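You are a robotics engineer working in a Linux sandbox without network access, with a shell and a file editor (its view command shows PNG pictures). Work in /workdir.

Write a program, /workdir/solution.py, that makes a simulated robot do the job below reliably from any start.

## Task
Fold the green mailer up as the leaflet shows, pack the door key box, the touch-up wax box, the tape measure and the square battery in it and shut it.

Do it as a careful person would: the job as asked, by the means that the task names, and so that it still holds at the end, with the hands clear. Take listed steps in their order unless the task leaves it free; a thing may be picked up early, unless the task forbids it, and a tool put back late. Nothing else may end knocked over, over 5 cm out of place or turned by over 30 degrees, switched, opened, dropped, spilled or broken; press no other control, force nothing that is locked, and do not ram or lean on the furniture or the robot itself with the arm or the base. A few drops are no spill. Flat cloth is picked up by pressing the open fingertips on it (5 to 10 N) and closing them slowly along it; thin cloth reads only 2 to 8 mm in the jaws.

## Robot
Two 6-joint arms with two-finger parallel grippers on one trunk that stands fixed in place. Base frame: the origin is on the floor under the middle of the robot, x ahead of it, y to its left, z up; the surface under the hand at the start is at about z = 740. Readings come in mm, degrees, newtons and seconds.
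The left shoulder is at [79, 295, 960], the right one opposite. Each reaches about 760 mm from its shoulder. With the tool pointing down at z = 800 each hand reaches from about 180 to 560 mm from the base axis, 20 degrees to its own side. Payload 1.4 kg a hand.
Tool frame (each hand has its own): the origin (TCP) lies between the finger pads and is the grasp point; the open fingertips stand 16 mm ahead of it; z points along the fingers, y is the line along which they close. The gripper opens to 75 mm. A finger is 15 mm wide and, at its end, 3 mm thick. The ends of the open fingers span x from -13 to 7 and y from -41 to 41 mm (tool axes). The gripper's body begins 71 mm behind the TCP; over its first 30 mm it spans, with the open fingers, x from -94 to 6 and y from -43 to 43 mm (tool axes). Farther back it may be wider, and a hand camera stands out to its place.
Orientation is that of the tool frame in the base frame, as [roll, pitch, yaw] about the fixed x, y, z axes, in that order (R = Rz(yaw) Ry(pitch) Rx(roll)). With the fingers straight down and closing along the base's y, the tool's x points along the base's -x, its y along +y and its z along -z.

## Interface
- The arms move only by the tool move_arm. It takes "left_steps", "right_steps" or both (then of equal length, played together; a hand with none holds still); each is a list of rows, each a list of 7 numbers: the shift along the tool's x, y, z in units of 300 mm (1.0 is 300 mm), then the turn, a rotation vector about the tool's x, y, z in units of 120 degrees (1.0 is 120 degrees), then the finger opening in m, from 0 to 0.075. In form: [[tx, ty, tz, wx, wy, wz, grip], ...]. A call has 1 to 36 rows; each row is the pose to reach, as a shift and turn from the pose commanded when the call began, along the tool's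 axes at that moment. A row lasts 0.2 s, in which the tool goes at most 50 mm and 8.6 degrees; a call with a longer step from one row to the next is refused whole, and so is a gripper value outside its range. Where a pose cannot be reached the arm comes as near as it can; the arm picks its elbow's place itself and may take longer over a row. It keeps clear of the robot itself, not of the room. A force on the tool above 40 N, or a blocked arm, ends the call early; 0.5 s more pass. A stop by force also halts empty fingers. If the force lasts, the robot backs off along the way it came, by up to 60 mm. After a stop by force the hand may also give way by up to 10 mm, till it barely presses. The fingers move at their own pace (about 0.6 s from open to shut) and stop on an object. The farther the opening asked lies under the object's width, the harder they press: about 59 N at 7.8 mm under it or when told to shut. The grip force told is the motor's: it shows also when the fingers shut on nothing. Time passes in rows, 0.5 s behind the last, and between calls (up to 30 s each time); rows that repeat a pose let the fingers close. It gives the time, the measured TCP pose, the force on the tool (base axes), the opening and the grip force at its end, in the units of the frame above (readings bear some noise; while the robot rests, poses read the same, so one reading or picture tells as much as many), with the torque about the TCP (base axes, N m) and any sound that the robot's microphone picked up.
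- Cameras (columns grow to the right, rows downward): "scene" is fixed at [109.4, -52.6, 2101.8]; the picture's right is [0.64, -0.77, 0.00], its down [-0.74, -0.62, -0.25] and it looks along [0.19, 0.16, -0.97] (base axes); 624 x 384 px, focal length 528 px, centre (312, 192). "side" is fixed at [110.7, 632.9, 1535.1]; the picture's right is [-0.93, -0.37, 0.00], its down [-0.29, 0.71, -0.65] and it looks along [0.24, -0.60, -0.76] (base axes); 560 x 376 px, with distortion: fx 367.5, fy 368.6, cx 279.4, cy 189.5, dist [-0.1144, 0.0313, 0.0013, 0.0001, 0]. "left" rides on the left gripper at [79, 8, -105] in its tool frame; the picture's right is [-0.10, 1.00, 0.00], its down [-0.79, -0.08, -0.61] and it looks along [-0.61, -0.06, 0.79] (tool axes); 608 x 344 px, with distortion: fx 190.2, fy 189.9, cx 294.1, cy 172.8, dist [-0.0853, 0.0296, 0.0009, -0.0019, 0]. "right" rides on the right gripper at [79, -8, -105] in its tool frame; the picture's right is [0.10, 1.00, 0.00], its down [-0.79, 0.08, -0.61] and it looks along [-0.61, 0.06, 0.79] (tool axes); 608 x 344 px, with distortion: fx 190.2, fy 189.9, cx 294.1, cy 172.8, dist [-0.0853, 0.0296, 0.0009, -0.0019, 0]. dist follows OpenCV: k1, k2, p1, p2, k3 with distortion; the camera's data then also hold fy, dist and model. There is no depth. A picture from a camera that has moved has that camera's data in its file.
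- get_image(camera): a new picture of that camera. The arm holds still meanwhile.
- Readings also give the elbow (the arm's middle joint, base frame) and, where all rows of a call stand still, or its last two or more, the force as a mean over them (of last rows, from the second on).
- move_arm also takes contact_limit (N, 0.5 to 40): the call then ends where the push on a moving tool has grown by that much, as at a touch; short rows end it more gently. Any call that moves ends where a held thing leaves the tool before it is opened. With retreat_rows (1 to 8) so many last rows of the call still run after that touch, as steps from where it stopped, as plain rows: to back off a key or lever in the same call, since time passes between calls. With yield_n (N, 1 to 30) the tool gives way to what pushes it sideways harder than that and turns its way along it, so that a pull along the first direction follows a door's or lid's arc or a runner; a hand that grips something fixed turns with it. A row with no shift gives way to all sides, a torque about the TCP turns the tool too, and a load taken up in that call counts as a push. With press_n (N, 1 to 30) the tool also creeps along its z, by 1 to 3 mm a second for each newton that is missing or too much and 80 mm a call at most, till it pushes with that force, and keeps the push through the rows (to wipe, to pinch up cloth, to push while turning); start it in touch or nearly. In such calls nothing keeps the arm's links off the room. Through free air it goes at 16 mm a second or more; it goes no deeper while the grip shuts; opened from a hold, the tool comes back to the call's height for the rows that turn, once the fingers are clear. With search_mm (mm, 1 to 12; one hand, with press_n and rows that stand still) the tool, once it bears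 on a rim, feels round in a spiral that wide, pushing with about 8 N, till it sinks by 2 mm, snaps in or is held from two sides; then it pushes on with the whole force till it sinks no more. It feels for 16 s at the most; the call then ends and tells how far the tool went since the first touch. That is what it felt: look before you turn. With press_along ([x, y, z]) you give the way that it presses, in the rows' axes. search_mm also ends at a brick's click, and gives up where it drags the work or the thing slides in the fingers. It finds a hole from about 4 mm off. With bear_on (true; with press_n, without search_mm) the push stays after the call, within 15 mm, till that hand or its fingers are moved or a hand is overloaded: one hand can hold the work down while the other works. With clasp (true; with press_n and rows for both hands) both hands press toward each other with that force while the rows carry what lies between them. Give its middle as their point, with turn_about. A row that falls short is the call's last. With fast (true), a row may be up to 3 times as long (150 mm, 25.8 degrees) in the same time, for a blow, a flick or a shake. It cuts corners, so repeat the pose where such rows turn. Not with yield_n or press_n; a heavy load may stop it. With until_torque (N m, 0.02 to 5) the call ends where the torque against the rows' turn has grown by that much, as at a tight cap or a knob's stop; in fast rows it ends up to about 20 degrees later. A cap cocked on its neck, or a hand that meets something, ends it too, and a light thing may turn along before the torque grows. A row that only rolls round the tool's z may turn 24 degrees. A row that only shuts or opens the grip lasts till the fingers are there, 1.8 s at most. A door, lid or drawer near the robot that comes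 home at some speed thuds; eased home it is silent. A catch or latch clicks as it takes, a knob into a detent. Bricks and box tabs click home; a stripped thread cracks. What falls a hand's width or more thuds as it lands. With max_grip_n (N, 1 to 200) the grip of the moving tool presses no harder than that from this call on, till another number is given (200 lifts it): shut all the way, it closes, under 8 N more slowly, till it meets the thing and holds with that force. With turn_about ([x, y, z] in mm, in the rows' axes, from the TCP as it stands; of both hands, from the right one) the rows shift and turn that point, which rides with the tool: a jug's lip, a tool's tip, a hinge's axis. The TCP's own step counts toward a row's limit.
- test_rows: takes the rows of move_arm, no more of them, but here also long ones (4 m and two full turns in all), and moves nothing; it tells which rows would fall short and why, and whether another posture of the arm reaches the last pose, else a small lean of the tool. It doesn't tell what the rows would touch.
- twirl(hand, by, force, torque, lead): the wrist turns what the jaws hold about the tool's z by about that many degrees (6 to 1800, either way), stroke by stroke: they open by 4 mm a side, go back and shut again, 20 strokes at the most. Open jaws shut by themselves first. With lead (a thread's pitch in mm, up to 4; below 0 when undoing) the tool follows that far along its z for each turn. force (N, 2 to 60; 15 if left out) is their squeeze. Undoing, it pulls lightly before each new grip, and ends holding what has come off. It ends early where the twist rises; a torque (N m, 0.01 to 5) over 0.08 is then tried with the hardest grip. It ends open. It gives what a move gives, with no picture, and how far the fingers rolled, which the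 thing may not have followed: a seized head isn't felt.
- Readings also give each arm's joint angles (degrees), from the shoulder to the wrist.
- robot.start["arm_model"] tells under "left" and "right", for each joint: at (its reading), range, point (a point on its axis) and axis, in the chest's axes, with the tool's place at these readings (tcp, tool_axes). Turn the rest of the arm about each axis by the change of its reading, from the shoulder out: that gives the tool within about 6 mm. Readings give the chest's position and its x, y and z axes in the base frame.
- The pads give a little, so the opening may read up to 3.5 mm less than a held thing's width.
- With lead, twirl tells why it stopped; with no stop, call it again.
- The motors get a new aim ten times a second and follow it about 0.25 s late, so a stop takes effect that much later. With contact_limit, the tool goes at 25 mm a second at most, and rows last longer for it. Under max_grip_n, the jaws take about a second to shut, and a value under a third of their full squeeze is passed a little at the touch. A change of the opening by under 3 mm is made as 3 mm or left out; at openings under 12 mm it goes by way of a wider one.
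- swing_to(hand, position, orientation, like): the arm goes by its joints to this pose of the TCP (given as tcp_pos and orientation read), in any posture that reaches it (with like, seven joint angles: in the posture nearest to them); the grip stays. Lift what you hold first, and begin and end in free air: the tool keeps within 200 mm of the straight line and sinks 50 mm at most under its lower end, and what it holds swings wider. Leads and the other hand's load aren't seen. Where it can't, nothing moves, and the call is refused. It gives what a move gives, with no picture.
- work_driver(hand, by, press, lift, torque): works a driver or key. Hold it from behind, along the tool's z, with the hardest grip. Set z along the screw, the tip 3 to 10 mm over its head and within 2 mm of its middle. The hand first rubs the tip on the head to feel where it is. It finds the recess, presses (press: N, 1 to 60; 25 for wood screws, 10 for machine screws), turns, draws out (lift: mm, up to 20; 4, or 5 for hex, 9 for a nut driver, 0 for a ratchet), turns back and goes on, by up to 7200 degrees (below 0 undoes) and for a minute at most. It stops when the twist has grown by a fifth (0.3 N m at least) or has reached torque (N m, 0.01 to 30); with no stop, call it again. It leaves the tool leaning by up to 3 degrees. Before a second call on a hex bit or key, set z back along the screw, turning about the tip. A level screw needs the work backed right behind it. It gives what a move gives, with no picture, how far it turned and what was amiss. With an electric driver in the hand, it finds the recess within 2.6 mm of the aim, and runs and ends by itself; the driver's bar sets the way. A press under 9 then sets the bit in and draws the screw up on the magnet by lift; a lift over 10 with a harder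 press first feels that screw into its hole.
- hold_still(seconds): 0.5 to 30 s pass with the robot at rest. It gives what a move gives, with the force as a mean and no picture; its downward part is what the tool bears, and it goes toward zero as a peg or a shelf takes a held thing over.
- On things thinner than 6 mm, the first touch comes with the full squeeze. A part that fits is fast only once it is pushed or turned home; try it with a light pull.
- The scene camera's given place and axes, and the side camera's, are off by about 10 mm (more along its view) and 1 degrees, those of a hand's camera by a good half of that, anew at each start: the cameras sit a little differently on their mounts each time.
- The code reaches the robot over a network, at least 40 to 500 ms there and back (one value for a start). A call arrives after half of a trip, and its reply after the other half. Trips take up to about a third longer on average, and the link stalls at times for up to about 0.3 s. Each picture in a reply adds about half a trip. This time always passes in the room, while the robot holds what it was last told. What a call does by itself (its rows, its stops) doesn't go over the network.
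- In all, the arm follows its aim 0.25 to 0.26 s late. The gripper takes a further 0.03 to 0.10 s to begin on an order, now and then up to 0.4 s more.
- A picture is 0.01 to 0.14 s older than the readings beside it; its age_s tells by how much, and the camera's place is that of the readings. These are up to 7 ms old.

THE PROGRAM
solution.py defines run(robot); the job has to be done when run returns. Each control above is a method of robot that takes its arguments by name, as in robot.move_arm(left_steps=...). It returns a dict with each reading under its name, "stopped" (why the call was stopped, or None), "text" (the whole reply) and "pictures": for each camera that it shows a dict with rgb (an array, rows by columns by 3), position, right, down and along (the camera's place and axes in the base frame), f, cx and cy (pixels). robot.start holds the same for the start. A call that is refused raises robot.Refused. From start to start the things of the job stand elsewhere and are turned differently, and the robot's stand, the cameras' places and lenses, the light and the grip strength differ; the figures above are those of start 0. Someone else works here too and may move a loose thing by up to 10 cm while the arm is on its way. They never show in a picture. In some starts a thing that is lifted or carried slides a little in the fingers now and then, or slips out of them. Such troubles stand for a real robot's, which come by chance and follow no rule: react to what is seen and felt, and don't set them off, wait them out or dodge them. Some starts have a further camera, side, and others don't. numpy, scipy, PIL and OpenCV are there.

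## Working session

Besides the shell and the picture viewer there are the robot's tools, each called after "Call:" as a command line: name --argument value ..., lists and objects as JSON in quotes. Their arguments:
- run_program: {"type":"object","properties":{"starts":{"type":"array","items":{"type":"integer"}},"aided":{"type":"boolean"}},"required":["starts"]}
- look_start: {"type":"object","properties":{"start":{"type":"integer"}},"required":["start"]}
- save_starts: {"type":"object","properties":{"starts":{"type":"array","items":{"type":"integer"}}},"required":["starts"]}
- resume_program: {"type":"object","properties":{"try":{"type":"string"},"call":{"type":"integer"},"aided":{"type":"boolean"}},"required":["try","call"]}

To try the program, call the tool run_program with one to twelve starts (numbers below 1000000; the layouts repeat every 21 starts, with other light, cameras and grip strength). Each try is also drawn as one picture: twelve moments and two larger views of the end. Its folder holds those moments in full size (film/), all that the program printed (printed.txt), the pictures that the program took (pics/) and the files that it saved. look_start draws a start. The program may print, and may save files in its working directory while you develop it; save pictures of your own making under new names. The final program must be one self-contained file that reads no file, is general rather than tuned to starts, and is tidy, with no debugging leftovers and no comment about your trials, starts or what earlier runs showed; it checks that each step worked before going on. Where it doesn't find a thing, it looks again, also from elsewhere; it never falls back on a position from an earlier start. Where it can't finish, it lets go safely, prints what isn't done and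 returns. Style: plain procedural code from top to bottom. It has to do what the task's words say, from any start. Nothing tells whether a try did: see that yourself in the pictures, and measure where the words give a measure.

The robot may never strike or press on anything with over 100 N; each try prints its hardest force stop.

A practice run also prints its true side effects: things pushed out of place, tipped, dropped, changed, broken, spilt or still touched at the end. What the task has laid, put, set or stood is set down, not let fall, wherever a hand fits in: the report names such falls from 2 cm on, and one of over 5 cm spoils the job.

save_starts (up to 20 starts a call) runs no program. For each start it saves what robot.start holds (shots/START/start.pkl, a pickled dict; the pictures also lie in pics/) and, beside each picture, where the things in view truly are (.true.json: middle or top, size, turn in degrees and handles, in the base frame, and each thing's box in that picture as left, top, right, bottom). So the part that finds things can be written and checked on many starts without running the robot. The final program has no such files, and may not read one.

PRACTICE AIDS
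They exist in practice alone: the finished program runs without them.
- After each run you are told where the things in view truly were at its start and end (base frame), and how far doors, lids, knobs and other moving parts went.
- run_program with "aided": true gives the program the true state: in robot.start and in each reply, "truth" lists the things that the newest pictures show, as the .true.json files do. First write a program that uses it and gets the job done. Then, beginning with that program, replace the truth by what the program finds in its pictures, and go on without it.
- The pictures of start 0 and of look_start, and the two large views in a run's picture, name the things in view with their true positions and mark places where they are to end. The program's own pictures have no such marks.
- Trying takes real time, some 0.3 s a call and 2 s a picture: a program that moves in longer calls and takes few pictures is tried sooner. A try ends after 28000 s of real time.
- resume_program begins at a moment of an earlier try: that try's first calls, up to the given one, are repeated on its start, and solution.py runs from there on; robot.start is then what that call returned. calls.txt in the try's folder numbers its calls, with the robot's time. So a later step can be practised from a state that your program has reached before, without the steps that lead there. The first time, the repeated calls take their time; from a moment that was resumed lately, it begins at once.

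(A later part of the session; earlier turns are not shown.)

```bash
cd /workdir; cat src/d_fold.py
```

```text
# ---------------------------------------------------------------- poses

WORK = np.array([395.0, 0.0, -90.0])  # where the mailer is finished, with its lid away from the robot


def pose(point, z, x, jaw=(0, 0, 0), box=None):
    """The hand's pose with its tips at this point of the box frame; jaw leads from their middle to the tip that is meant."""
    R = aim(z, x)
    tip = TIP + np.sign(R[:, 1] @ jaw) * np.linalg.norm(jaw) * Y
    return (on_table(S['place']) if box is None else box) @ frame(R, point - R @ tip)


def in_box(*vector):
    return rot(Z, S['place'][2]) @ vector


# ---------------------------------------------------------------- laying the blank crosswise

def drag_blank(goal, limit):
    """Slide the flat blank toward the goal under one fingertip of each hand, by 50 degrees at most and not beyond x = limit."""
    start, turn = on_table(S['place']), wrapped(goal[2] - S['place'][2])
    boxes = []
    for share in np.linspace(0, 50 / max(abs(turn), 50), 7):
        R = rot(Z, S['place'][2] + share * turn)
        box = frame(R, (1 - share) * apply(start, MIDDLE) + share * apply(on_table(goal), MIDDLE) - R @ MIDDLE)
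        boxes.append(shifted(box, X * min(0, limit - apply(box, RIM_POINT)[:, 0].max())) if share else box)
    spots = np.array([(u, v, CARD) for u in range(-190, 191, 10) for v in range(-90, 251, 10)
                      if abs(u) < 60 or (abs(v) < 35 and not 70 < abs(u) < 100) or (abs(u) < 115 and 70 < abs(v) < 90)])
    tracks = np.stack([apply(box, spots) for box in boxes], 1)
    paths, pulls = {}, {}
    for hand in HANDS:
        liked = [np.clip(limit - 220, 350, 400), tracks[:, :, 1].mean() + 110 * side_of(hand)]
        track = tracks[np.argmin((((tracks[:, :, :2] - liked) * [1, 1.3]) ** 2).sum(2).max(1))]
        ways = [way / max(1.5, np.linalg.norm(way)) for way in np.diff(track, axis=0, prepend=track[:1])]
        paths[hand] = [upright(hand, point, 15) for point in track]
        pulls[hand] = [pressing(hand, shifted(T, 7 * way), 4 * way - 8 * Z) for T, way in zip(paths[hand], ways)]
    drive({hand: by_joints(hand, shifted(paths[hand][0], 90 * Z)) for hand in HANDS}, dict.fromkeys(HANDS, 0), 42, 7.5)
    drive({hand: [shifted(paths[hand][0], 22 * Z)] for hand in HANDS})
    expect_in_place()
    drive({hand: [paths[hand][0], pulls[hand][0]] for hand in HANDS}, step=6)
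    drive(pulls, step=8, rest=1)
    drive({hand: [pressing(hand, paths[hand][-1], -6 * Z), shifted(paths[hand][-1], 15 * Z)] for hand in HANDS}, step=7)
    drive({hand: [shifted(paths[hand][-1], 90 * Z)] for hand in HANDS})
    S['place'] = np.r_[boxes[-1][:2, 3], S['place'][2] + np.clip(turn, -50, 50)]


# ---------------------------------------------------------------- the front and back walls

def across(v, z, lean, jaw=0.0, beyond=20, box=None):
    """A pose over the blank lying crosswise, a little beyond its middle, with the fingers pointing toward the lid by lean."""
    near = -np.sign(cos(S['place'][2]))
    return pose([-near * beyond, v, z], [0, sin(lean), -cos(lean)], near * X, jaw * Y, box)


def on_front(angle, radius=34, raised=0, skew=0):
    """The hand gripping the front wall at this angle, with the base raised about the back crease; askew it can turn farther."""
    box = on_table(S['place']) @ panel_frames({'base': raised})['base']
    T = across(-54 - radius * cos(angle), CARD / 2 + radius * sin(angle), 90 - angle, box=box)
    return T @ frame(rot(Y, -skew), TIP - rot(Y, -skew) @ TIP)


def behind(end, radius, angle, lean):
    """The shut fingers against the outside of the front wall (end -1) or of the back wall (end 1)."""
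    return across(end * (54 + radius * cos(angle) + 4 * sin(angle)), CARD / 2 + radius * sin(angle) - 4 * cos(angle), -end * lean)


def lift_front_edge(hand):
    """Pinch the front wall between its edge and the base and roll the hand, so that the edge stays raised."""
    travel(hand, across(-42, 70, 2.5, 37.5, 28), grip=75)
    move(hand, across(-42, 25, 2.5, 37.5, 28))
    expect_in_place()
    move(hand, across(-42, -38, 2.5, 37.5, 28), step=6, rest=1)
    move(hand, grip=0, max_grip_n=12, rest=3)
    jaw = width(hand) / 2
    expect(jaw > 22, "the fingers missed the front wall's edge")
    move(hand, across(-42, -38, -22, jaw, 28), turn=3, rest=15)
    move(hand, across(-42, -10, -22, jaw, 28), step=8)
    move(hand, grip=75, rest=1)
    move(hand, across(-42, 30, -22, 37.5, 28), step=10, max_grip_n=200)
    S['folds']['front'] += 7


def slide_mailer(hand, goal):
    """Slide the mailer in the hand to this place, turning it before moving it away from the robot."""
    start, held = S['place'], inv(on_table(S['place'])) @ S['goal'][hand]
    way = np.r_[goal[:2] - start[:2], wrapped(goal[2] - start[2])]
    places = [start + way * [share ** 2, share, share] for share in np.linspace(0, 1, 7)]
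    move(hand, *[shifted(on_table(place) @ held, 2 * Z) for place in places], step=12, turn=3.5, rest=1)
    S['place'] = goal.copy()


def crease_long_walls(hand, goal):
    """Take the front wall by its raised edge, bend the back crease by lifting the base, then bend the front crease."""
    back, wall, tipped = other(hand), S['folds']['front'], S['folds']['base']
    if wall + 3 * tipped < 30:
        way = [across(-150, 40, 60, -17), across(-126, 4, 60, -17), across(-88, 4, 60, -17)]
    else:
        way = [on_front(wall, radius, tipped) for radius in (110, 80, 34)]
    drive({hand: by_joints(hand, shifted(way[0], 30 * Z), way[0]), back: by_joints(back, across(130, 100, -30))}, {hand: 34, back: 0}, 42, 7.5)
    expect_in_place()
    move(hand, *way[1:], step=6, rest=1)
    move(hand, on_front(max(30 - tipped, wall), raised=tipped), grip=0, rest=3)
    expect(width(hand) > 1.2, 'the fingers did not get under the front wall')
    slide_mailer(hand, goal)
    drive({hand: [on_front(30)], back: [across(100, 60, -30), across(85, 25, -30)]})
    move(back, across(85, 1, -30), pressing(back, across(85, 0, -30), -14 * Z), step=5)
    move(hand, *[on_front(30 - a / 4, raised=a) for a in range(10, 71, 10)], rest=2)
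    move(back, across(85, 1, -30), across(85, 15, -30), step=8)
    drive({hand: [on_front(30 - a / 4, raised=a) for a in (60, 45, 30, 15, 0)],
           back: [across(100, 50, -30), across(130, 100, -30), across(220, 200, -30)]})
    move(hand, grip=16, rest=1)
    move(hand, on_front(36, skew=30))
    move(hand, grip=0, rest=3)
    move(hand, *[on_front(a, skew=30) for a in range(42, 139, 12)], rest=15)
    move(hand, *[on_front(a, skew=30) for a in range(126, 77, -12)])
    move(hand, grip=30, rest=1)
    move(hand, on_front(78, 90, skew=30))
    S['folds'].update(base=0, front=72, back=30)


def fingertip(hand):
    return apply(inv(on_table(S['place'])) @ where(hand), TIP)


def bend_over(hand, end, course):
    """Push a long wall over with the shut fingers. The course gives its angle, their lean and their push inward and downward."""
    path = [pressing(hand, behind(end, 46, angle, lean), in_box(0, -end * inward, -down)) for angle, lean, inward, down in course]
    move(hand, *path, step=6, rest=3)
    _, v, z = fingertip(hand)
    expect(z > 14 and -52 < end * v - 54 < -14, 'the fingers slid off the wall')
    return path


def overfold_long_walls(hand):
    """Press both long walls far over and hold them there, so that they spring back to upright."""
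    back = other(hand)
    drive({hand: by_joints(hand, across(-125, 130, 12)), back: by_joints(back, across(60, 170, -25))}, dict.fromkeys(HANDS, 0), 42, 7.5)
    expect_in_place()
    move(back, across(36, 110, -25), across(24, 18 + 0.6 * S['folds']['base'], -25))
    move(back, across(24, 1, -25), pressing(back, across(24, 0, -25), -14 * Z), step=5)
    move(hand, across(-125, 30, 12), across(-90, 34, 12))
    front = bend_over(hand, -1, ((75, 14, 2, 0), (92, 20, 3.5, 0), (115, 35, 4.2, 2.5), (138, 60, 3, 6)))
    held = fingertip(hand)
    move(back, across(24, 1, -25), across(24, 20, -25), step=8)
    S['place'] = S['place'] + in_box(0, fingertip(hand)[1] - held[1], 0)
    move(back, across(80, 120, -25), across(220, 190, -28), across(278, 120, -34), across(275, 55, -42), across(245, 35, -52), across(205, 35, -60))
    move(back, *[behind(1, *p) for p in ((150, 28, 60), (150, 45, 60), (145, 62, 60), (100, 70, 60), (65, 75, 60), (48, 82, 55))], step=12)
    rear = bend_over(back, 1, ((90, 50, 3, 0.5), (115, 40, 4.3, 3.5), (140, 25, 3, 7.5), (147, 20, 3, 10)))
    S['reply'] = S['robot'].hold_still(seconds=25)
    move(back, *rear[::-1], behind(1, 45, 70, 55), across(130, 60, -55), step=10)
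    move(hand, *front[::-1], across(-125, 60, 12), step=10)
    drive({hand: [across(-140, 150, 20)], back: [across(210, 120, -45)]})
    S['folds'].update(base=0, front=82, back=82)


# ---------------------------------------------------------------- holding the mailer by its front wall

def over_front(hand, u, z, lean, wall, out=0):
    """The hand astride the front wall, which stands at the angle wall, with its camera and its lean toward its own side."""
    s = -side_of(hand)
    box = on_table(S['place']) @ frame(rot(X, 90 - wall), -54 * Y)
    return pose([s * u, -out, z], [-s * sin(lean), 0, -cos(lean)], s * X, box=box)


def holding(hand, wall):
    return over_front(hand, 44, 38, 36, wall)


def turn_mailer(hand):
    wall = S['folds']['front']
    travel(other(hand), upright(other(hand), [350, -365 * side_of(hand), 900], 0))
    travel(hand, across(100, 250, -25), across(0, 245, -25), across(-45, 170, -12, beyond=-10), grip=60)
    move(hand, over_front(hand, 30, 80, 15, wall, 5))
    expect_in_place()
    move(hand, over_front(hand, 30, 34, 15, wall, 5), step=10)
    move(hand, over_front(hand, 30, 34, 15, wall), grip=0, rest=3)
    expect(width(hand) > 1.2, 'the fingers missed the front wall')
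    slide_mailer(hand, WORK)
    move(hand, grip=50, rest=1)
    move(hand, over_front(hand, 30, 100, 15, wall))


def take_front(hand, wall):
    """Grip the front wall, set it to this angle and press the mailer down with it."""
    now = S['folds']['front']
    wide = over_front(hand, 44, 38, 36, now, 4)
    travel(hand, shifted(wide, in_box(-side_of(hand) * 90, -25, 80)), grip=54)
    move(hand, shifted(wide, 45 * Z))
    expect_in_place()
    move(hand, wide, step=10)
    move(hand, holding(hand, now), grip=0, rest=3)
    expect(width(hand) > 1.2, 'the fingers missed the front wall')
    S['holder'] = hand
    slide_mailer(hand, WORK)
    move(hand, pressing(hand, holding(hand, wall), -10 * Z), step=6)
    S['folds']['front'] = wall


def release_front():
    hand, S['holder'] = S['holder'], None
    loose = holding(hand, S['folds']['front'])
    move(hand, loose, step=8)
    move(hand, grip=44, rest=1)
    move(hand, shifted(loose, 45 * Z), shifted(loose, in_box(-side_of(hand) * 90, -25, 80)))


# ---------------------------------------------------------------- ears and wings

# The flap's angle, the hand's lean outward and toward the robot, its twist and the fingertips' height.
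EAR_COURSE = {'back': np.array([(-35, 44, 8, 24, 23), (10, 44, 8, 24, 23), (45, 43, 10, 20, 27), (90, 38, 20, 10, 30),
                                (125, 32, 28, 10, 28), (160, 28, 32, 10, 27)]),
              'front': np.array([(-35, 30, 10, 20, 24), (0, 30, 10, 20, 24), (45, 30, 5, 20, 27), (90, 30, 0, 15, 27),
                                 (125, 25, -5, 15, 27), (148, 25, -10, 15, 27)])}
WING_COURSE = np.array([(0, 55, -10, 0, 108), (45, 50, 2, 0, 108), (90, 42, 20, 10, 108), (125, 38, 30, 10, 108), (175, 34, 38, 10, 108)])


def on_flap(hand, u, v, course, angle):
    s = -side_of(hand)
    _, out, near, twist, z = between(course, angle)
    return pose([s * u, v, z], [-s * sin(out) / cos(out), sin(near) / cos(near), -1], [-s * cos(twist), -sin(twist), 0])


def fold_ear(hand, wall):
    """Push the ear of the front or back wall round with the shut fingers, far enough to stay turned in."""
    s, end = -side_of(hand), 1 if wall == 'back' else -1
    angles = np.arange(-35, 161, 15)
    path = [on_flap(hand, 85 + 36 * cos(a) + 6 * sin(a), end * (58 - 36 * sin(a) + 6 * cos(a)), EAR_COURSE[wall], a) for a in angles]
    pushes = [pressing(hand, T, in_box(-s * sin(a), -end * cos(a), 0) * np.clip(a / 10, 0, 2.5)) for T, a in zip(path, angles)]
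    travel(hand, shifted(path[0], in_box(s * 70, 0, 50)), grip=0)
    move(hand, shifted(path[0], in_box(s * 40, 0, 10)), path[0])
    move(hand, *pushes, step=6, turn=3.5, rest=12)
    move(hand, *path[:-7:-1], shifted(path[-7], in_box(s * 70, 0, 20)), step=15)
    S['folds'][f'{hand} {wall} ear'] = 90


def fold_wing(hand):
    s = -side_of(hand)
    angles = np.linspace(0, 152 if S['folds'][hand + ' wing'] < 30 else 168, 12)
    radii = np.interp(angles, [0, 45, 100, 150], [38, 31, 31, 36])
    path = [on_flap(hand, 77 + r * cos(a) + 3 * sin(a), 54 - 6 * cos(a) - r * sin(a), WING_COURSE, a) for a, r in zip(angles, radii)]
    pushes = [pressing(hand, T, 4.5 * in_box(-s * sin(a), -cos(a), 0)) for T, a in zip(path, angles)]
    travel(hand, shifted(path[0], in_box(s * 75, -30, 30)), grip=0)
    move(hand, shifted(path[0], in_box(s * 50, 30, 10)), shifted(path[0], in_box(0, 30, 0)))
    move(hand, *pushes, step=5, turn=3, rest=12)
    move(hand, *path[:3:-1], shifted(path[4], in_box(s * 70, -10, 20)), step=15)
    S['folds'][hand + ' wing'] = 90


# ---------------------------------------------------------------- the side walls

# The angle of the outer wall and of the roll over it, the hand's lean outward and toward the robot, and its opening.
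ROLL = ((65, 45, 60, 10, 40), (80, 60, 58, 15, 66), (90, 80, 52, 20, 72), (92, 100, 42, 25, 64), (92, 120, 30, 25, 54),
        (92, 140, 18, 25, 42), (92, 160, 8, 25, 28), (91, 170, 4, 25, 19), (90, 180, -2, 25, 12))


def from_side(hand, u, v, z, lean, near=0, jaw=0.0):
    """A pose at the mailer's end on the hand's own side; with jaw, the point is the inner fingertip."""
    s = -side_of(hand)
    R = rot(Y, s * lean) @ rot(X, near)
    return pose([s * u, v, z], R @ -Z, R @ -Y, R @ X * -s * jaw)


def right_back_wall(hand):
    """Push the back wall upright from behind."""
    way = [from_side(hand, 200, -5, 50, 58), from_side(hand, 190, 84, 35, 70, 14), from_side(hand, 75, 86, 35, 70, 12)]
    move(hand, *way, grip=0)
    move(hand, pressing(hand, from_side(hand, 75, 55, 42, 68, 2), in_box(0, -7, -4)), step=6, rest=10)
    move(hand, way[2], step=10)
    move(hand, *way[1::-1])


def get_under_flap(hand):
    """Lift the mailer a little and slide the shut fingers under its side flap."""
    holder = other(hand)
    low = holding(holder, 88)
    drive({holder: [low, shifted(low, 32 * Z)], hand: [from_side(hand, 240, -28, 60, 50), from_side(hand, 240, -28, 25, 50)]}, {hand: 0}, 15)
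    move(hand, from_side(hand, 230, -28, 6, 50), from_side(hand, 196, -28, 6, 56), step=10)
    drive({holder: [shifted(low, 28 * Z), low, pressing(holder, low, -12 * Z)],
           hand: [from_side(hand, 190, -25, 30, 60), from_side(hand, 175, -20, 40, 60), from_side(hand, 160, -15, 46, 60)]}, step=8)


def crease_wall_top(hand):
    """Raise the side flap and press it level over the ears."""
    s = -side_of(hand)
    course = ((143, 64, 64, 1, 0), (119, 78, 68, 2, 0), (92, 83, 72, 3, 0), (78, 81, 76, 5, 2), (69, 73, 80, 4, 5), (66, 64, 82, 2, 8), (66, 60, 82, 2, 10))
    move(hand, *[pressing(hand, from_side(hand, u, -5, z, lean, 10), in_box(-s * inward, 0, -down)) for u, z, lean, inward, down in course], step=5, rest=18)
    move(hand, *[from_side(hand, u, -5, z, lean, 10) for u, z, lean in ((68, 72, 80), (85, 85, 74), (120, 80, 66), (150, 60, 60))], step=10)


def roll_side_wall(hand):
    """Roll the inner wall down into the mailer with one fingertip while the other finger backs the outer wall."""
    move(hand, from_side(hand, 160, -10, 60, 60, 5), step=15)
    for outer, roll, lean, near, opening in ROLL:
        inner = panel_frames({'right outer': outer, 'right top': roll / 2, 'right inner': roll / 2})['right inner']
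        u, _, z = apply(inner, [193, 0, -2 * cos(roll / 2)])
        move(hand, from_side(hand, u, -10, z, lean, near, opening / 2), grip=opening, step=6, turn=3)


def seat_side_wall(hand):
    """Pinch the double wall and tip it inward till both its tabs have clicked."""
    for z, start, down in ((36, 6, 8), (50, 12, 16), (52, 14, 20), (48, 18, 20), (54, 10, 20), (50, 18, 24), (52, 4, 24)):
        if S['clicks'] >= 2:
            break
        move(hand, from_side(hand, 85, -5, z, start, 25), grip=18, step=5, rest=1)
        move(hand, grip=0, rest=3)
        for lean in (-10, -20):
            move(hand, pressing(hand, from_side(hand, 85, -5, z, lean, 25), -down * Z), step=4, turn=3, rest=1)
        move(hand, from_side(hand, 85, -5, z, -8, 25), grip=20, step=5, turn=4)
    move(hand, grip=24, rest=1)
    move(hand, from_side(hand, 85, -5, 60, 0, 25), from_side(hand, 100, -15, 100, 10, 25), grip=30)
    S['folds'].update({hand + ' outer': 90, hand + ' top': 90, hand + ' inner': 90, 'back': 88})


def press_side_wall(hand):
    """Lay the shut fingers across the double wall and press it fully down."""
    low = from_side(hand, 70, -5, 59, 74, 10)
    move(hand, from_side(hand, 100, -10, 100, 50, 15), shifted(low, 22 * Z), grip=0, turn=7)
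    move(hand, low, pressing(hand, low, -16 * Z), step=6, rest=3)
    move(hand, shifted(low, 22 * Z), from_side(hand, 170, -20, 110, 55, 10), step=15)


# ---------------------------------------------------------------- the lid

# The angles of the lid and the tuck flap, the fingertip's distance from the flap's crease, the hand's lean toward the robot,
# its opening, and its push toward and round the lid's crease.
TUCKING = ((0, 60, 33, 8, 60, 2, 0.5), (1, 76, 32, 6, 58, 5, 0.5), (3, 92, 33, 3, 52, 6, 0.5))
CLOSING = ((4, 100, 34, 0, 39, 6, 0), (5, 112, 35, 0, 33, 5, 0), (6, 120, 35, 0, 28, 4, 0.5), (20, 120, 35, 8, 28, 3, 2),
           (35, 120, 35, 18, 28, 2.5, 2), (50, 120, 35, 29, 28, 1.5, 2), (62, 120, 35, 37, 28, 1, 2), (71, 120, 35, 43, 28, 0.5, 2))


def lid_frame(panel, lid, tuck=0):
    return panel_frames({'back': 90, 'lid': lid, 'tuck': tuck})[panel]


def holding_tuck(hand, lid, tuck, out=0):
    along = np.array([side_of(hand) * cos(25), -sin(25), 0])
    return pose([-side_of(hand) * 44, 246, CARD / 2] - out * along, along, -Y, box=on_table(S['place']) @ lid_frame('tuck', lid, tuck))


def crease_tuck(hand):
    travel(hand, holding_tuck(hand, 0, 0, 60), grip=50)
    move(hand, holding_tuck(hand, 0, 0), step=12)
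    move(hand, grip=0, rest=3)
    expect(width(hand) > 1.2, 'the fingers missed the tuck flap')
    path = [holding_tuck(hand, -a / 5, a) for a in range(10, 101, 5)]
    move(hand, *path, turn=4, rest=15)
    move(hand, *path[:7:-1], holding_tuck(hand, 0, 52), turn=5)
    move(hand, grip=24, rest=1)
    move(hand, holding_tuck(hand, 0, 52, 70))
    S['folds']['tuck'] = 50


def astride_lid(hand, point, near, jaw):
    s = -side_of(hand)
    R = rot(X, near) @ rot(Y, s * 30)
    return pose(point + s * 5 * X, R @ -Z, R @ X * s, R @ Y * jaw)


def on_tuck(hand, lid, tuck, radius, near, opening, inward=0, closing=0):
    """The front fingertip on the tuck flap, pushing toward the lid's crease and round it."""
    point = apply(lid_frame('tuck', lid, tuck), [0, 216.5 + radius, -1])
    radial = unit([0, 54, 58] - point)
    return pressing(hand, astride_lid(hand, point, near, -opening / 2), in_box(*inward * radial + closing * np.cross(radial, X)))


def on_lid(hand, lid, near, opening, force=0):
    """The rear fingertip on the lid."""
    point = apply(lid_frame('lid', lid), [0, 185, -1])
    return pressing(hand, astride_lid(hand, point, near, opening / 2), force * in_box(0, -cos(lid), -sin(lid)))


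def press_tuck(hand):
    """Put the open fingers astride the lid's top and press the tuck flap level with the front one."""
    def above(height):
        lid = S['folds']['lid']
        return shifted(on_tuck(hand, lid, 60, 33, 8 + 0.58 * lid, 60), height * in_box(0, -sin(lid), cos(lid)))

    travel(hand, shifted(above(40), in_box(-side_of(hand) * 150, -30, 0)), grip=60)
    move(hand, above(36), max_grip_n=9, rest=1)
    expect(glance('lid', 'tuck'), 'the mailer is not to be made out')
    ajar = S['folds']['lid']
    move(hand, above(32), above(14), step=8)
    for lid, tuck, radius, near, opening, *push in TUCKING:
        move(hand, on_tuck(hand, ajar + lid, tuck, radius, near + 0.58 * ajar, opening, *push), grip=opening, step=6, turn=3)
    expect(not glance('lid', 'tuck') or S['folds']['tuck'] > 70, 'the finger missed the tuck flap')
    return ajar


def shut_lid(hand):
    """Pinch the tuck flap against the lid, lead it in behind the front wall and press the lid home."""
    ajar = press_tuck(hand)
    for lid, tuck, radius, near, opening, *push in CLOSING:
        ahead = ajar if lid < 10 else max(0, ajar + 6 - lid)
        move(hand, on_tuck(hand, lid + ahead, tuck, radius, near + 0.58 * ahead, opening, *push), grip=opening, step=6, turn=3)
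    for lid, near, opening, force in ((72, 25, 42, 3), (74, 10, 56, 4), (80, 0, 66, 6), (90, 0, 66, 10)):
        move(hand, on_lid(hand, lid, near, opening, force), grip=opening, step=5, turn=3)
    move(hand, rest=15, max_grip_n=200)
    move(hand, on_lid(hand, 90, 0, 66), shifted(on_lid(hand, 90, 0, 66), 60 * Z), step=8)
    S['folds'].update(lid=91, tuck=89)
```

```bash
cd /workdir; cat src/e_pack.py src/f_run.py
```

```text
# ---------------------------------------------------------------- moving the things

# Each thing's place in the mailer (u, v), the turn of the jaws on it, how far before its middle it is gripped,
# and the hand's lean toward the robot and tilt toward the right.
PACKING = {'door key box': (-48, 4, 0, 0, 29, 12), 'touch-up wax box': (-4, 4, 0, 0, 29, 0),
           'tape measure': (46, 20, 0, 7, 34, -12), 'square battery': (44, -22, 90, -3, 22, -12)}


def corners_of(name, place):
    return apply(on_table(place), np.array([(a, b, 1) for a in (-1, 0, 1) for b in (-1, 0, 1)]) * [*np.divide(SIZE[name], 2), THICK / 2])


def hold_on(turn, lean, before=0, tilt=0):
    """The hand's pose in a thing's frame, with its lowest fingertip just over the table."""
    R = rot(Z, turn) @ rot(X, tilt) @ rot(Y, -lean) @ np.diag([-1.0, 1, -1])
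    lowest = min((R @ ([x, y, 16] - TIP))[2] for x in (-3, 7) for y in (-28, 28))
    return frame(R, rot(Z, turn) @ (-before * X) + (2.5 - lowest) * Z - R @ TIP)


def span_of(name, turn):
    """The thing's width between jaws that are turned by this much on it."""
    return min(side / max(abs(share), 0.1) + 15 * np.sqrt(1 - share ** 2) for side, share in zip(SIZE[name], (sin(turn), cos(turn))))


def lifted(T, by):
    """The pose so much higher, and drawn out from under the edge of the robot's plate."""
    return shifted(T, by * Z + np.clip(215 - apply(T, TIP)[0], 0, by) * X)


def room_at(hand, name, T, opening):
    """How freely the hand gets to this pose at a thing: the least of its joints' leeway and its gaps to all that is near."""
    room = min(leeway(hand, T), leeway(hand, lifted(T, 45)))
    if room < 0:
        return room
    centres, radii = (part[len(BALLS) - 21:] for part in bulk(hand, T, opening))
    x, y, z = np.moveaxis([centres + (lifted(T, by) - T)[:3, 3] for by in (0, 26, 60)], -1, 0)
    plate = np.hypot(np.maximum(x - 171, 0), np.maximum(np.maximum(z - 864, 779 - z), 0)) - radii
    leaflet = max(555, apply(T, TIP)[0] + 45) + 0.5 * (z - TABLE) - x - radii
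    wall = y - radii - min(WALL, apply(T, TIP)[1] - 60)
    near = np.vstack([corners_of(thing, place) for thing, place in S['things'].items() if thing != name]
                     + [folded(on_table(S['place']), S['folds'], RIM_POINT)])
    near = np.vstack([near[near[:, 2] > TABLE + 6], np.zeros(3)])
    return min(room, plate.min(), leaflet.min(), wall.min(), (np.linalg.norm(centres[:, None] - near, axis=2) - radii[:, None]).min())


def packing_grasp(name, place):
    """The room, the hand, the jaws' turn and the hold of the best grasp that can take the thing from here into the mailer."""
    _, _, first, before, lean, _ = PACKING[name]
    hand = HANDS[int(place[1] < 0)]
    grasps = [(turn, hold_on(turn, lean, before)) for turn in range(first, 360, 90 if len(set(SIZE[name])) == 1 else 180)]
    return max(((room_at(hand, name, on_table(place) @ hold, span_of(name, turn) + 24), hand, turn, hold) for turn, hold in grasps),
               key=lambda grasp: grasp[0])


def any_grasp(name, place):
    """The same for a grasp that only has to get the thing away from here; a square, level and central one is liked best."""
    grasps = []
    for off_middle in (0, -0.2, 0.2):
        for hand, square, skew, lean, tilt in product(HANDS, range(0, 360, 90), (0, -15, 15, -30, 30), (24, 12, 33, 0, -18, -35), (0, -12, 12)):
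            span, hold = span_of(name, square + skew), hold_on(square + skew, lean, off_middle * SIZE[name][square // 90 % 2], tilt)
            if span < 56:
                room = room_at(hand, name, on_table(place) @ hold, span + 24)
                oddness = abs(skew) / 6 + abs(tilt) / 3 + 15 * abs(off_middle) + abs(lean - 20) / 40 + 4 * (side_of(hand) * place[1] < 0)
                grasps.append((min(room, 14) - oddness - 50 * (room < 2), room, hand, square + skew, hold))
        best = max(grasps, key=lambda grasp: grasp[0])[1:]
        if best[0] > 6:
            break
    return best


def expect_held(hand, name):
    expect(width(hand) > min(SIZE[name]) - 6, f'the {name} slipped out of the fingers')


def pick_up(name, plan):
    """Look at the thing from just above it and grip it as the plan says. Gives the hand and its hold."""
    for _ in range(3):
        place = S['things'][name]
        room, hand, turn, hold = plan(name, place)
        expect(room > 1, f'the {name} is out of reach')
        stand_back(other(hand))
        move(hand, *by_joints(hand, lifted(on_table(place) @ hold, 60)), grip=75, step=42, turn=7.5, rest=1)
        clearness, found = spot_thing(posed(photo(hand)), name, 4, place)
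        expect(clearness > 0.6, f'the {name} is no longer where it was')
        period = 90 if len(set(SIZE[name])) == 1 else 180
        found[2] = place[2] + (found[2] - place[2] + period / 2) % period - period / 2
        S['things'][name] = found
        if np.linalg.norm(found - place) < 15:
            break
    T, span = on_table(found) @ hold, span_of(name, turn)
    move(hand, lifted(T, 26), grip=min(75, span + 24), step=15)
    move(hand, T, step=6, rest=1)
    move(hand, grip=0, max_grip_n=25, rest=3)
    expect(min(SIZE[name]) - 6 < width(hand) < span + 9, f'the fingers missed the {name}')
    S['carrying'] = hand
    move(hand, lifted(T, 28), step=10)
    expect_held(hand, name)
    return hand, hold


def carry(hand, T):
    """Take the thing in the hand to this pose without letting it sink on the way."""
    path = by_joints(hand, T)
    heights = np.linspace(apply(S['goal'][hand], TIP)[2], apply(T, TIP)[2], len(path) + 1)[1:]
    move(hand, *[shifted(P, (height - apply(P, TIP)[2]) * Z) for P, height in zip(path, heights)], step=30, turn=6)


def put_down(hand, name, T, gap):
    """Set the thing down with the hand at this pose, open the jaws by the gap and lift the hand off."""
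    move(hand, shifted(T, 20 * Z), step=12)
    move(hand, T, step=5, rest=1)
    expect_held(hand, name)
    S['carrying'] = None
    move(hand, grip=min(75, width(hand) + gap), rest=2)
    move(hand, shifted(T, 25 * Z), step=8, max_grip_n=200)
    move(hand, shifted(T, 80 * Z))


def is_aside(name):
    place = S['things'][name]
    return np.abs(corners_of(name, place)[:, 1]).min() > 303


def put_aside(name):
    """Put the thing down clear of the work, turned so that it can be taken from there into the mailer."""
    hand, hold = pick_up(name, any_grasp)

    def liking(place):
        others = [np.linalg.norm(place[:2] - p[:2]) - 85 for thing, p in S['things'].items() if thing != name]
        clear = np.abs(corners_of(name, place)[:, 1]).min() - 308
        room = min(room_at(hand, name, on_table(place) @ hold, width(hand) + 14), packing_grasp(name, place)[0], clear, *others)
        return min(room, 18) - abs(place[0] - S['things'][name][0]) / 100

    place = max((np.array([x, 348 * side_of(hand), yaw], float) for x in range(350, 511, 20) for yaw in range(0, 360, 30)), key=liking)
    carry(hand, shifted(on_table(place) @ hold, 28 * Z))
    put_down(hand, name, on_table(place) @ hold, 14)


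def is_near(goal, distance, turn):
    return np.linalg.norm(S['place'][:2] - goal[:2]) < distance and abs(wrapped(S['place'][2] - goal[2])) < turn


def place_in_box(name):
    return apply(inv(on_table(S['place'])), [*S['things'][name][:2], TABLE])[:2]


def is_packed(name):
    return np.all(np.abs(place_in_box(name)) < [70, 44])


def pack(name):
    """Lift the thing over the side wall and set it on the mailer's floor, or on what has come to lie in its place."""
    u, v, _, before, lean, tilt = PACKING[name]
    hand, _ = pick_up(name, packing_grasp)
    taken = any(np.all(np.abs(spot - [u, v]) < 22) for spot in S['packed'])
    floor = CARD + THICK * taken + 0.4 * abs(tilt) * width(hand) / 44

    def holding_at(u, v, z):
        return on_table(S['place']) @ frame(rot(Z, 90) @ rot(X, tilt), [u, v, z]) @ hold_on(0, lean, before)

    out, near = -side_of(hand), min(v, -6)
    carry(hand, holding_at(280 * out, near, 30))
    expect_held(hand, name)
    survey()
    expect(is_near(WORK, 60, 15), 'the mailer has been moved')
    move(hand, holding_at(170 * out, near, 30), holding_at(160 * out, near, 72), holding_at(u, near, 72), holding_at(u, v, floor + 55), step=20)
    put_down(hand, name, holding_at(u, v, floor), 8)
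    move(hand, holding_at(170 * out, near, 115))


# ---------------------------------------------------------------- the job

def let_go():
    """Set down what is carried, open the fingers and draw both hands back the way they point."""
    if S['carrying'] and width(S['carrying']) > 15:
        T = where(S['carrying'])
        with suppress(RuntimeError):
            move(S['carrying'], shifted(T, (TABLE + 8 - apply(T, TIP)[2]) * Z), step=5, contact_limit=10)
    S['holder'] = S['carrying'] = None
    for hand in HANDS:
        T = where(hand)
        if apply(T, TIP)[2] < TABLE + 200:
            way = [shifted(T, 10 * Z - 30 * T[:3, 2]), shifted(T, 50 * Z - 80 * T[:3, 2])]
            with suppress(RuntimeError):
                move(hand, T, grip=min(75, width(hand) + 16 * (width(hand) > 1)), rest=3, max_grip_n=200)
                move(hand, *[shifted(P, Y * max(0, min(0, wall_gap(hand, T)) - wall_gap(hand, P))) for P in way], step=10)


def attempt(what, step, done, changed=(), things=(), tries=3):
    """Do the step till the pictures show it done; changed names the folds and things those things that it may move."""
    for _ in range(tries):
        if done():
            break
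        before = dict(S['folds'])
        try:
            step()
        except RuntimeError as trouble:
            print(f'Trouble with {what}: {trouble}.')
            S['folds'] = before
            let_go()
        survey(*changed)
        if things:
            find_things(*things)
    expect(done(), f'{what} failed')


def hold(hand, wall=88):
    """Have this hand, or none, hold the mailer by its front wall."""
    if S['holder'] not in (None, hand):
        release_front()
        survey()
    if S['holder'] != hand:
        take_front(hand, wall)
        survey()


def leave_at_work():
    """Let the mailer stand free at the working place."""
    if not is_near(WORK, 30, 8):
        hold('right', 90)
    hold(None)


def front_hand():
    """The hand on the front wall's side of the blank when it lies crosswise."""
    return HANDS[int(cos(S['place'][2]) > 0)]


def measure_up():
    for _ in range(3):
        try:
            calibrate()
            break
        except RuntimeError as trouble:
            print(f'Trouble with measuring the mailer: {trouble}.')
    expect('scene' in S, 'measuring the mailer failed')
    survey()


def clear_table():
    find_things(*SIZE)
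    for name in sorted(SIZE, key=lambda name: -abs(S['things'][name][1])):
        attempt(f'putting the {name} aside', lambda: put_aside(name), lambda: is_aside(name), things=[name], tries=4)


def raise_long_walls():
    hand, walls = front_hand(), ['base', 'back', 'front']
    limit = max(580, apply(on_table(S['place']), RIM_POINT)[:, 0].max())
    goal = np.array([379, 45 * side_of(hand), 90 + 90 * side_of(hand)], float)  # just between the robot and the leaflet

    def standing(front, back):
        return S['folds']['front'] > front and S['folds']['back'] > back

    attempt('laying the mailer crosswise', lambda: drag_blank(goal, limit), lambda: is_near(goal, 30, 11), tries=7)
    attempt("lifting the front wall's edge", lambda: lift_front_edge(hand), lambda: S['folds']['front'] > 11, ['front'], tries=5)
    attempt('creasing the front and back walls', lambda: crease_long_walls(hand, goal), lambda: standing(40, 18), walls)
    attempt('raising the front and back walls', lambda: overfold_long_walls(hand), lambda: standing(55, 68), walls, tries=4)
    attempt('turning the mailer', lambda: turn_mailer(other(hand)), lambda: is_near(WORK, 70, 20), ['back', 'front'])


def turn_ears_in(hand):
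    def open_ears():
        return [wall for wall in ('back', 'front') if S['folds'][f'{hand} {wall} ear'] < 55]

    def fold():
        hold(other(hand), 83)
        for wall in open_ears():
            fold_ear(hand, wall)

    attempt(f'turning the {hand} ears in', fold, lambda: not open_ears(), ['back', f'{hand} back ear', f'{hand} front ear'])


def close_side(hand):
    def standing():
        return S['folds'][hand + ' outer'] > 80 and S['folds'][hand + ' top'] + S['folds'][hand + ' inner'] > 160

    def roll():
        leaning = S['folds'][other(hand) + ' outer'] < 45
        S['clicks'] = 0
        travel(hand, from_side(hand, 200, -5, 110, 50), grip=0)
        if leaning:
            right_back_wall(hand)
        if S['folds'][hand + ' outer'] < 30:
            get_under_flap(hand)
        crease_wall_top(hand)
        if leaning:
            right_back_wall(hand)
        roll_side_wall(hand)

    def fold():
        hold(other(hand))
        if standing():
            travel(hand, from_side(hand, 100, -15, 100, 10, 25), grip=30)
            move(hand, from_side(hand, 85, -5, 60, 0, 25))
        else:
            roll()
        seat_side_wall(hand)
        if S['clicks'] >= 2:
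            press_side_wall(hand)

    S['clicks'], parts = 0, [hand + ' outer', hand + ' top', hand + ' inner']
    attempt(f'closing the {hand} side wall', fold, lambda: standing() and S['clicks'] >= 2, ['back', *parts])
    S['folds'].update(dict.fromkeys(['front', 'back', hand + ' front ear', hand + ' back ear', *parts], 90))


def pack_things():
    def fetch():
        leave_at_work()
        (pack if packing_grasp(name, S['things'][name])[0] > 4 else put_aside)(name)

    hold(None)
    find_things(*SIZE)
    for name in PACKING:
        attempt(f'packing the {name}', fetch, lambda: is_packed(name), things=[name], tries=5)
        S['packed'].append(place_in_box(name))
        del S['things'][name]


def close_lid():
    def tuck():
        hold('right', 90)
        crease_tuck('left')

    def wing():
        hold(other(hand), 90)
        fold_wing(hand)

    def shut():
        leave_at_work()
        shut_lid('right')

    attempt('folding the tuck flap', tuck, lambda: S['folds']['tuck'] > 38, ['lid', 'tuck'])
    for hand in HANDS:
        attempt(f'folding the {hand} wing', wing, lambda: S['folds'][hand + ' wing'] > 78, ['lid', hand + ' wing'])
    attempt('shutting the lid', shut, lambda: S['folds']['lid'] > 83, ['lid', 'tuck'])


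def run(robot):
    S.clear()
    S.update(robot=robot, reply=robot.start, error=dict.fromkeys(HANDS, np.zeros(len(ERROR_SIGMA))), mount={}, astray=set(),
             folds=dict.fromkeys(FOLDS, 0.0), things={}, packed=[], holder=None, carrying=None, clicks=0)
    S['command'], S['goal'] = ({hand: reading(hand) for hand in HANDS} for _ in range(2))
    S['grip'] = {hand: min(75.0, width(hand)) for hand in HANDS}
    try:
        measure_up()
        clear_table()
        raise_long_walls()
        for hand in HANDS:
            turn_ears_in(hand)
        for hand in HANDS[::-1]:
            close_side(hand)
        pack_things()
        close_lid()
        print('The mailer is folded, packed and shut.')
    except (RuntimeError, robot.Refused) as trouble:
        print(f'Not done: {trouble}. The mailer is not packed and shut.')
        try:
            let_go()
            stand_back(*HANDS)
        except (RuntimeError, robot.Refused) as trouble:
            print(f'The hands are not clear: {trouble}.')
```

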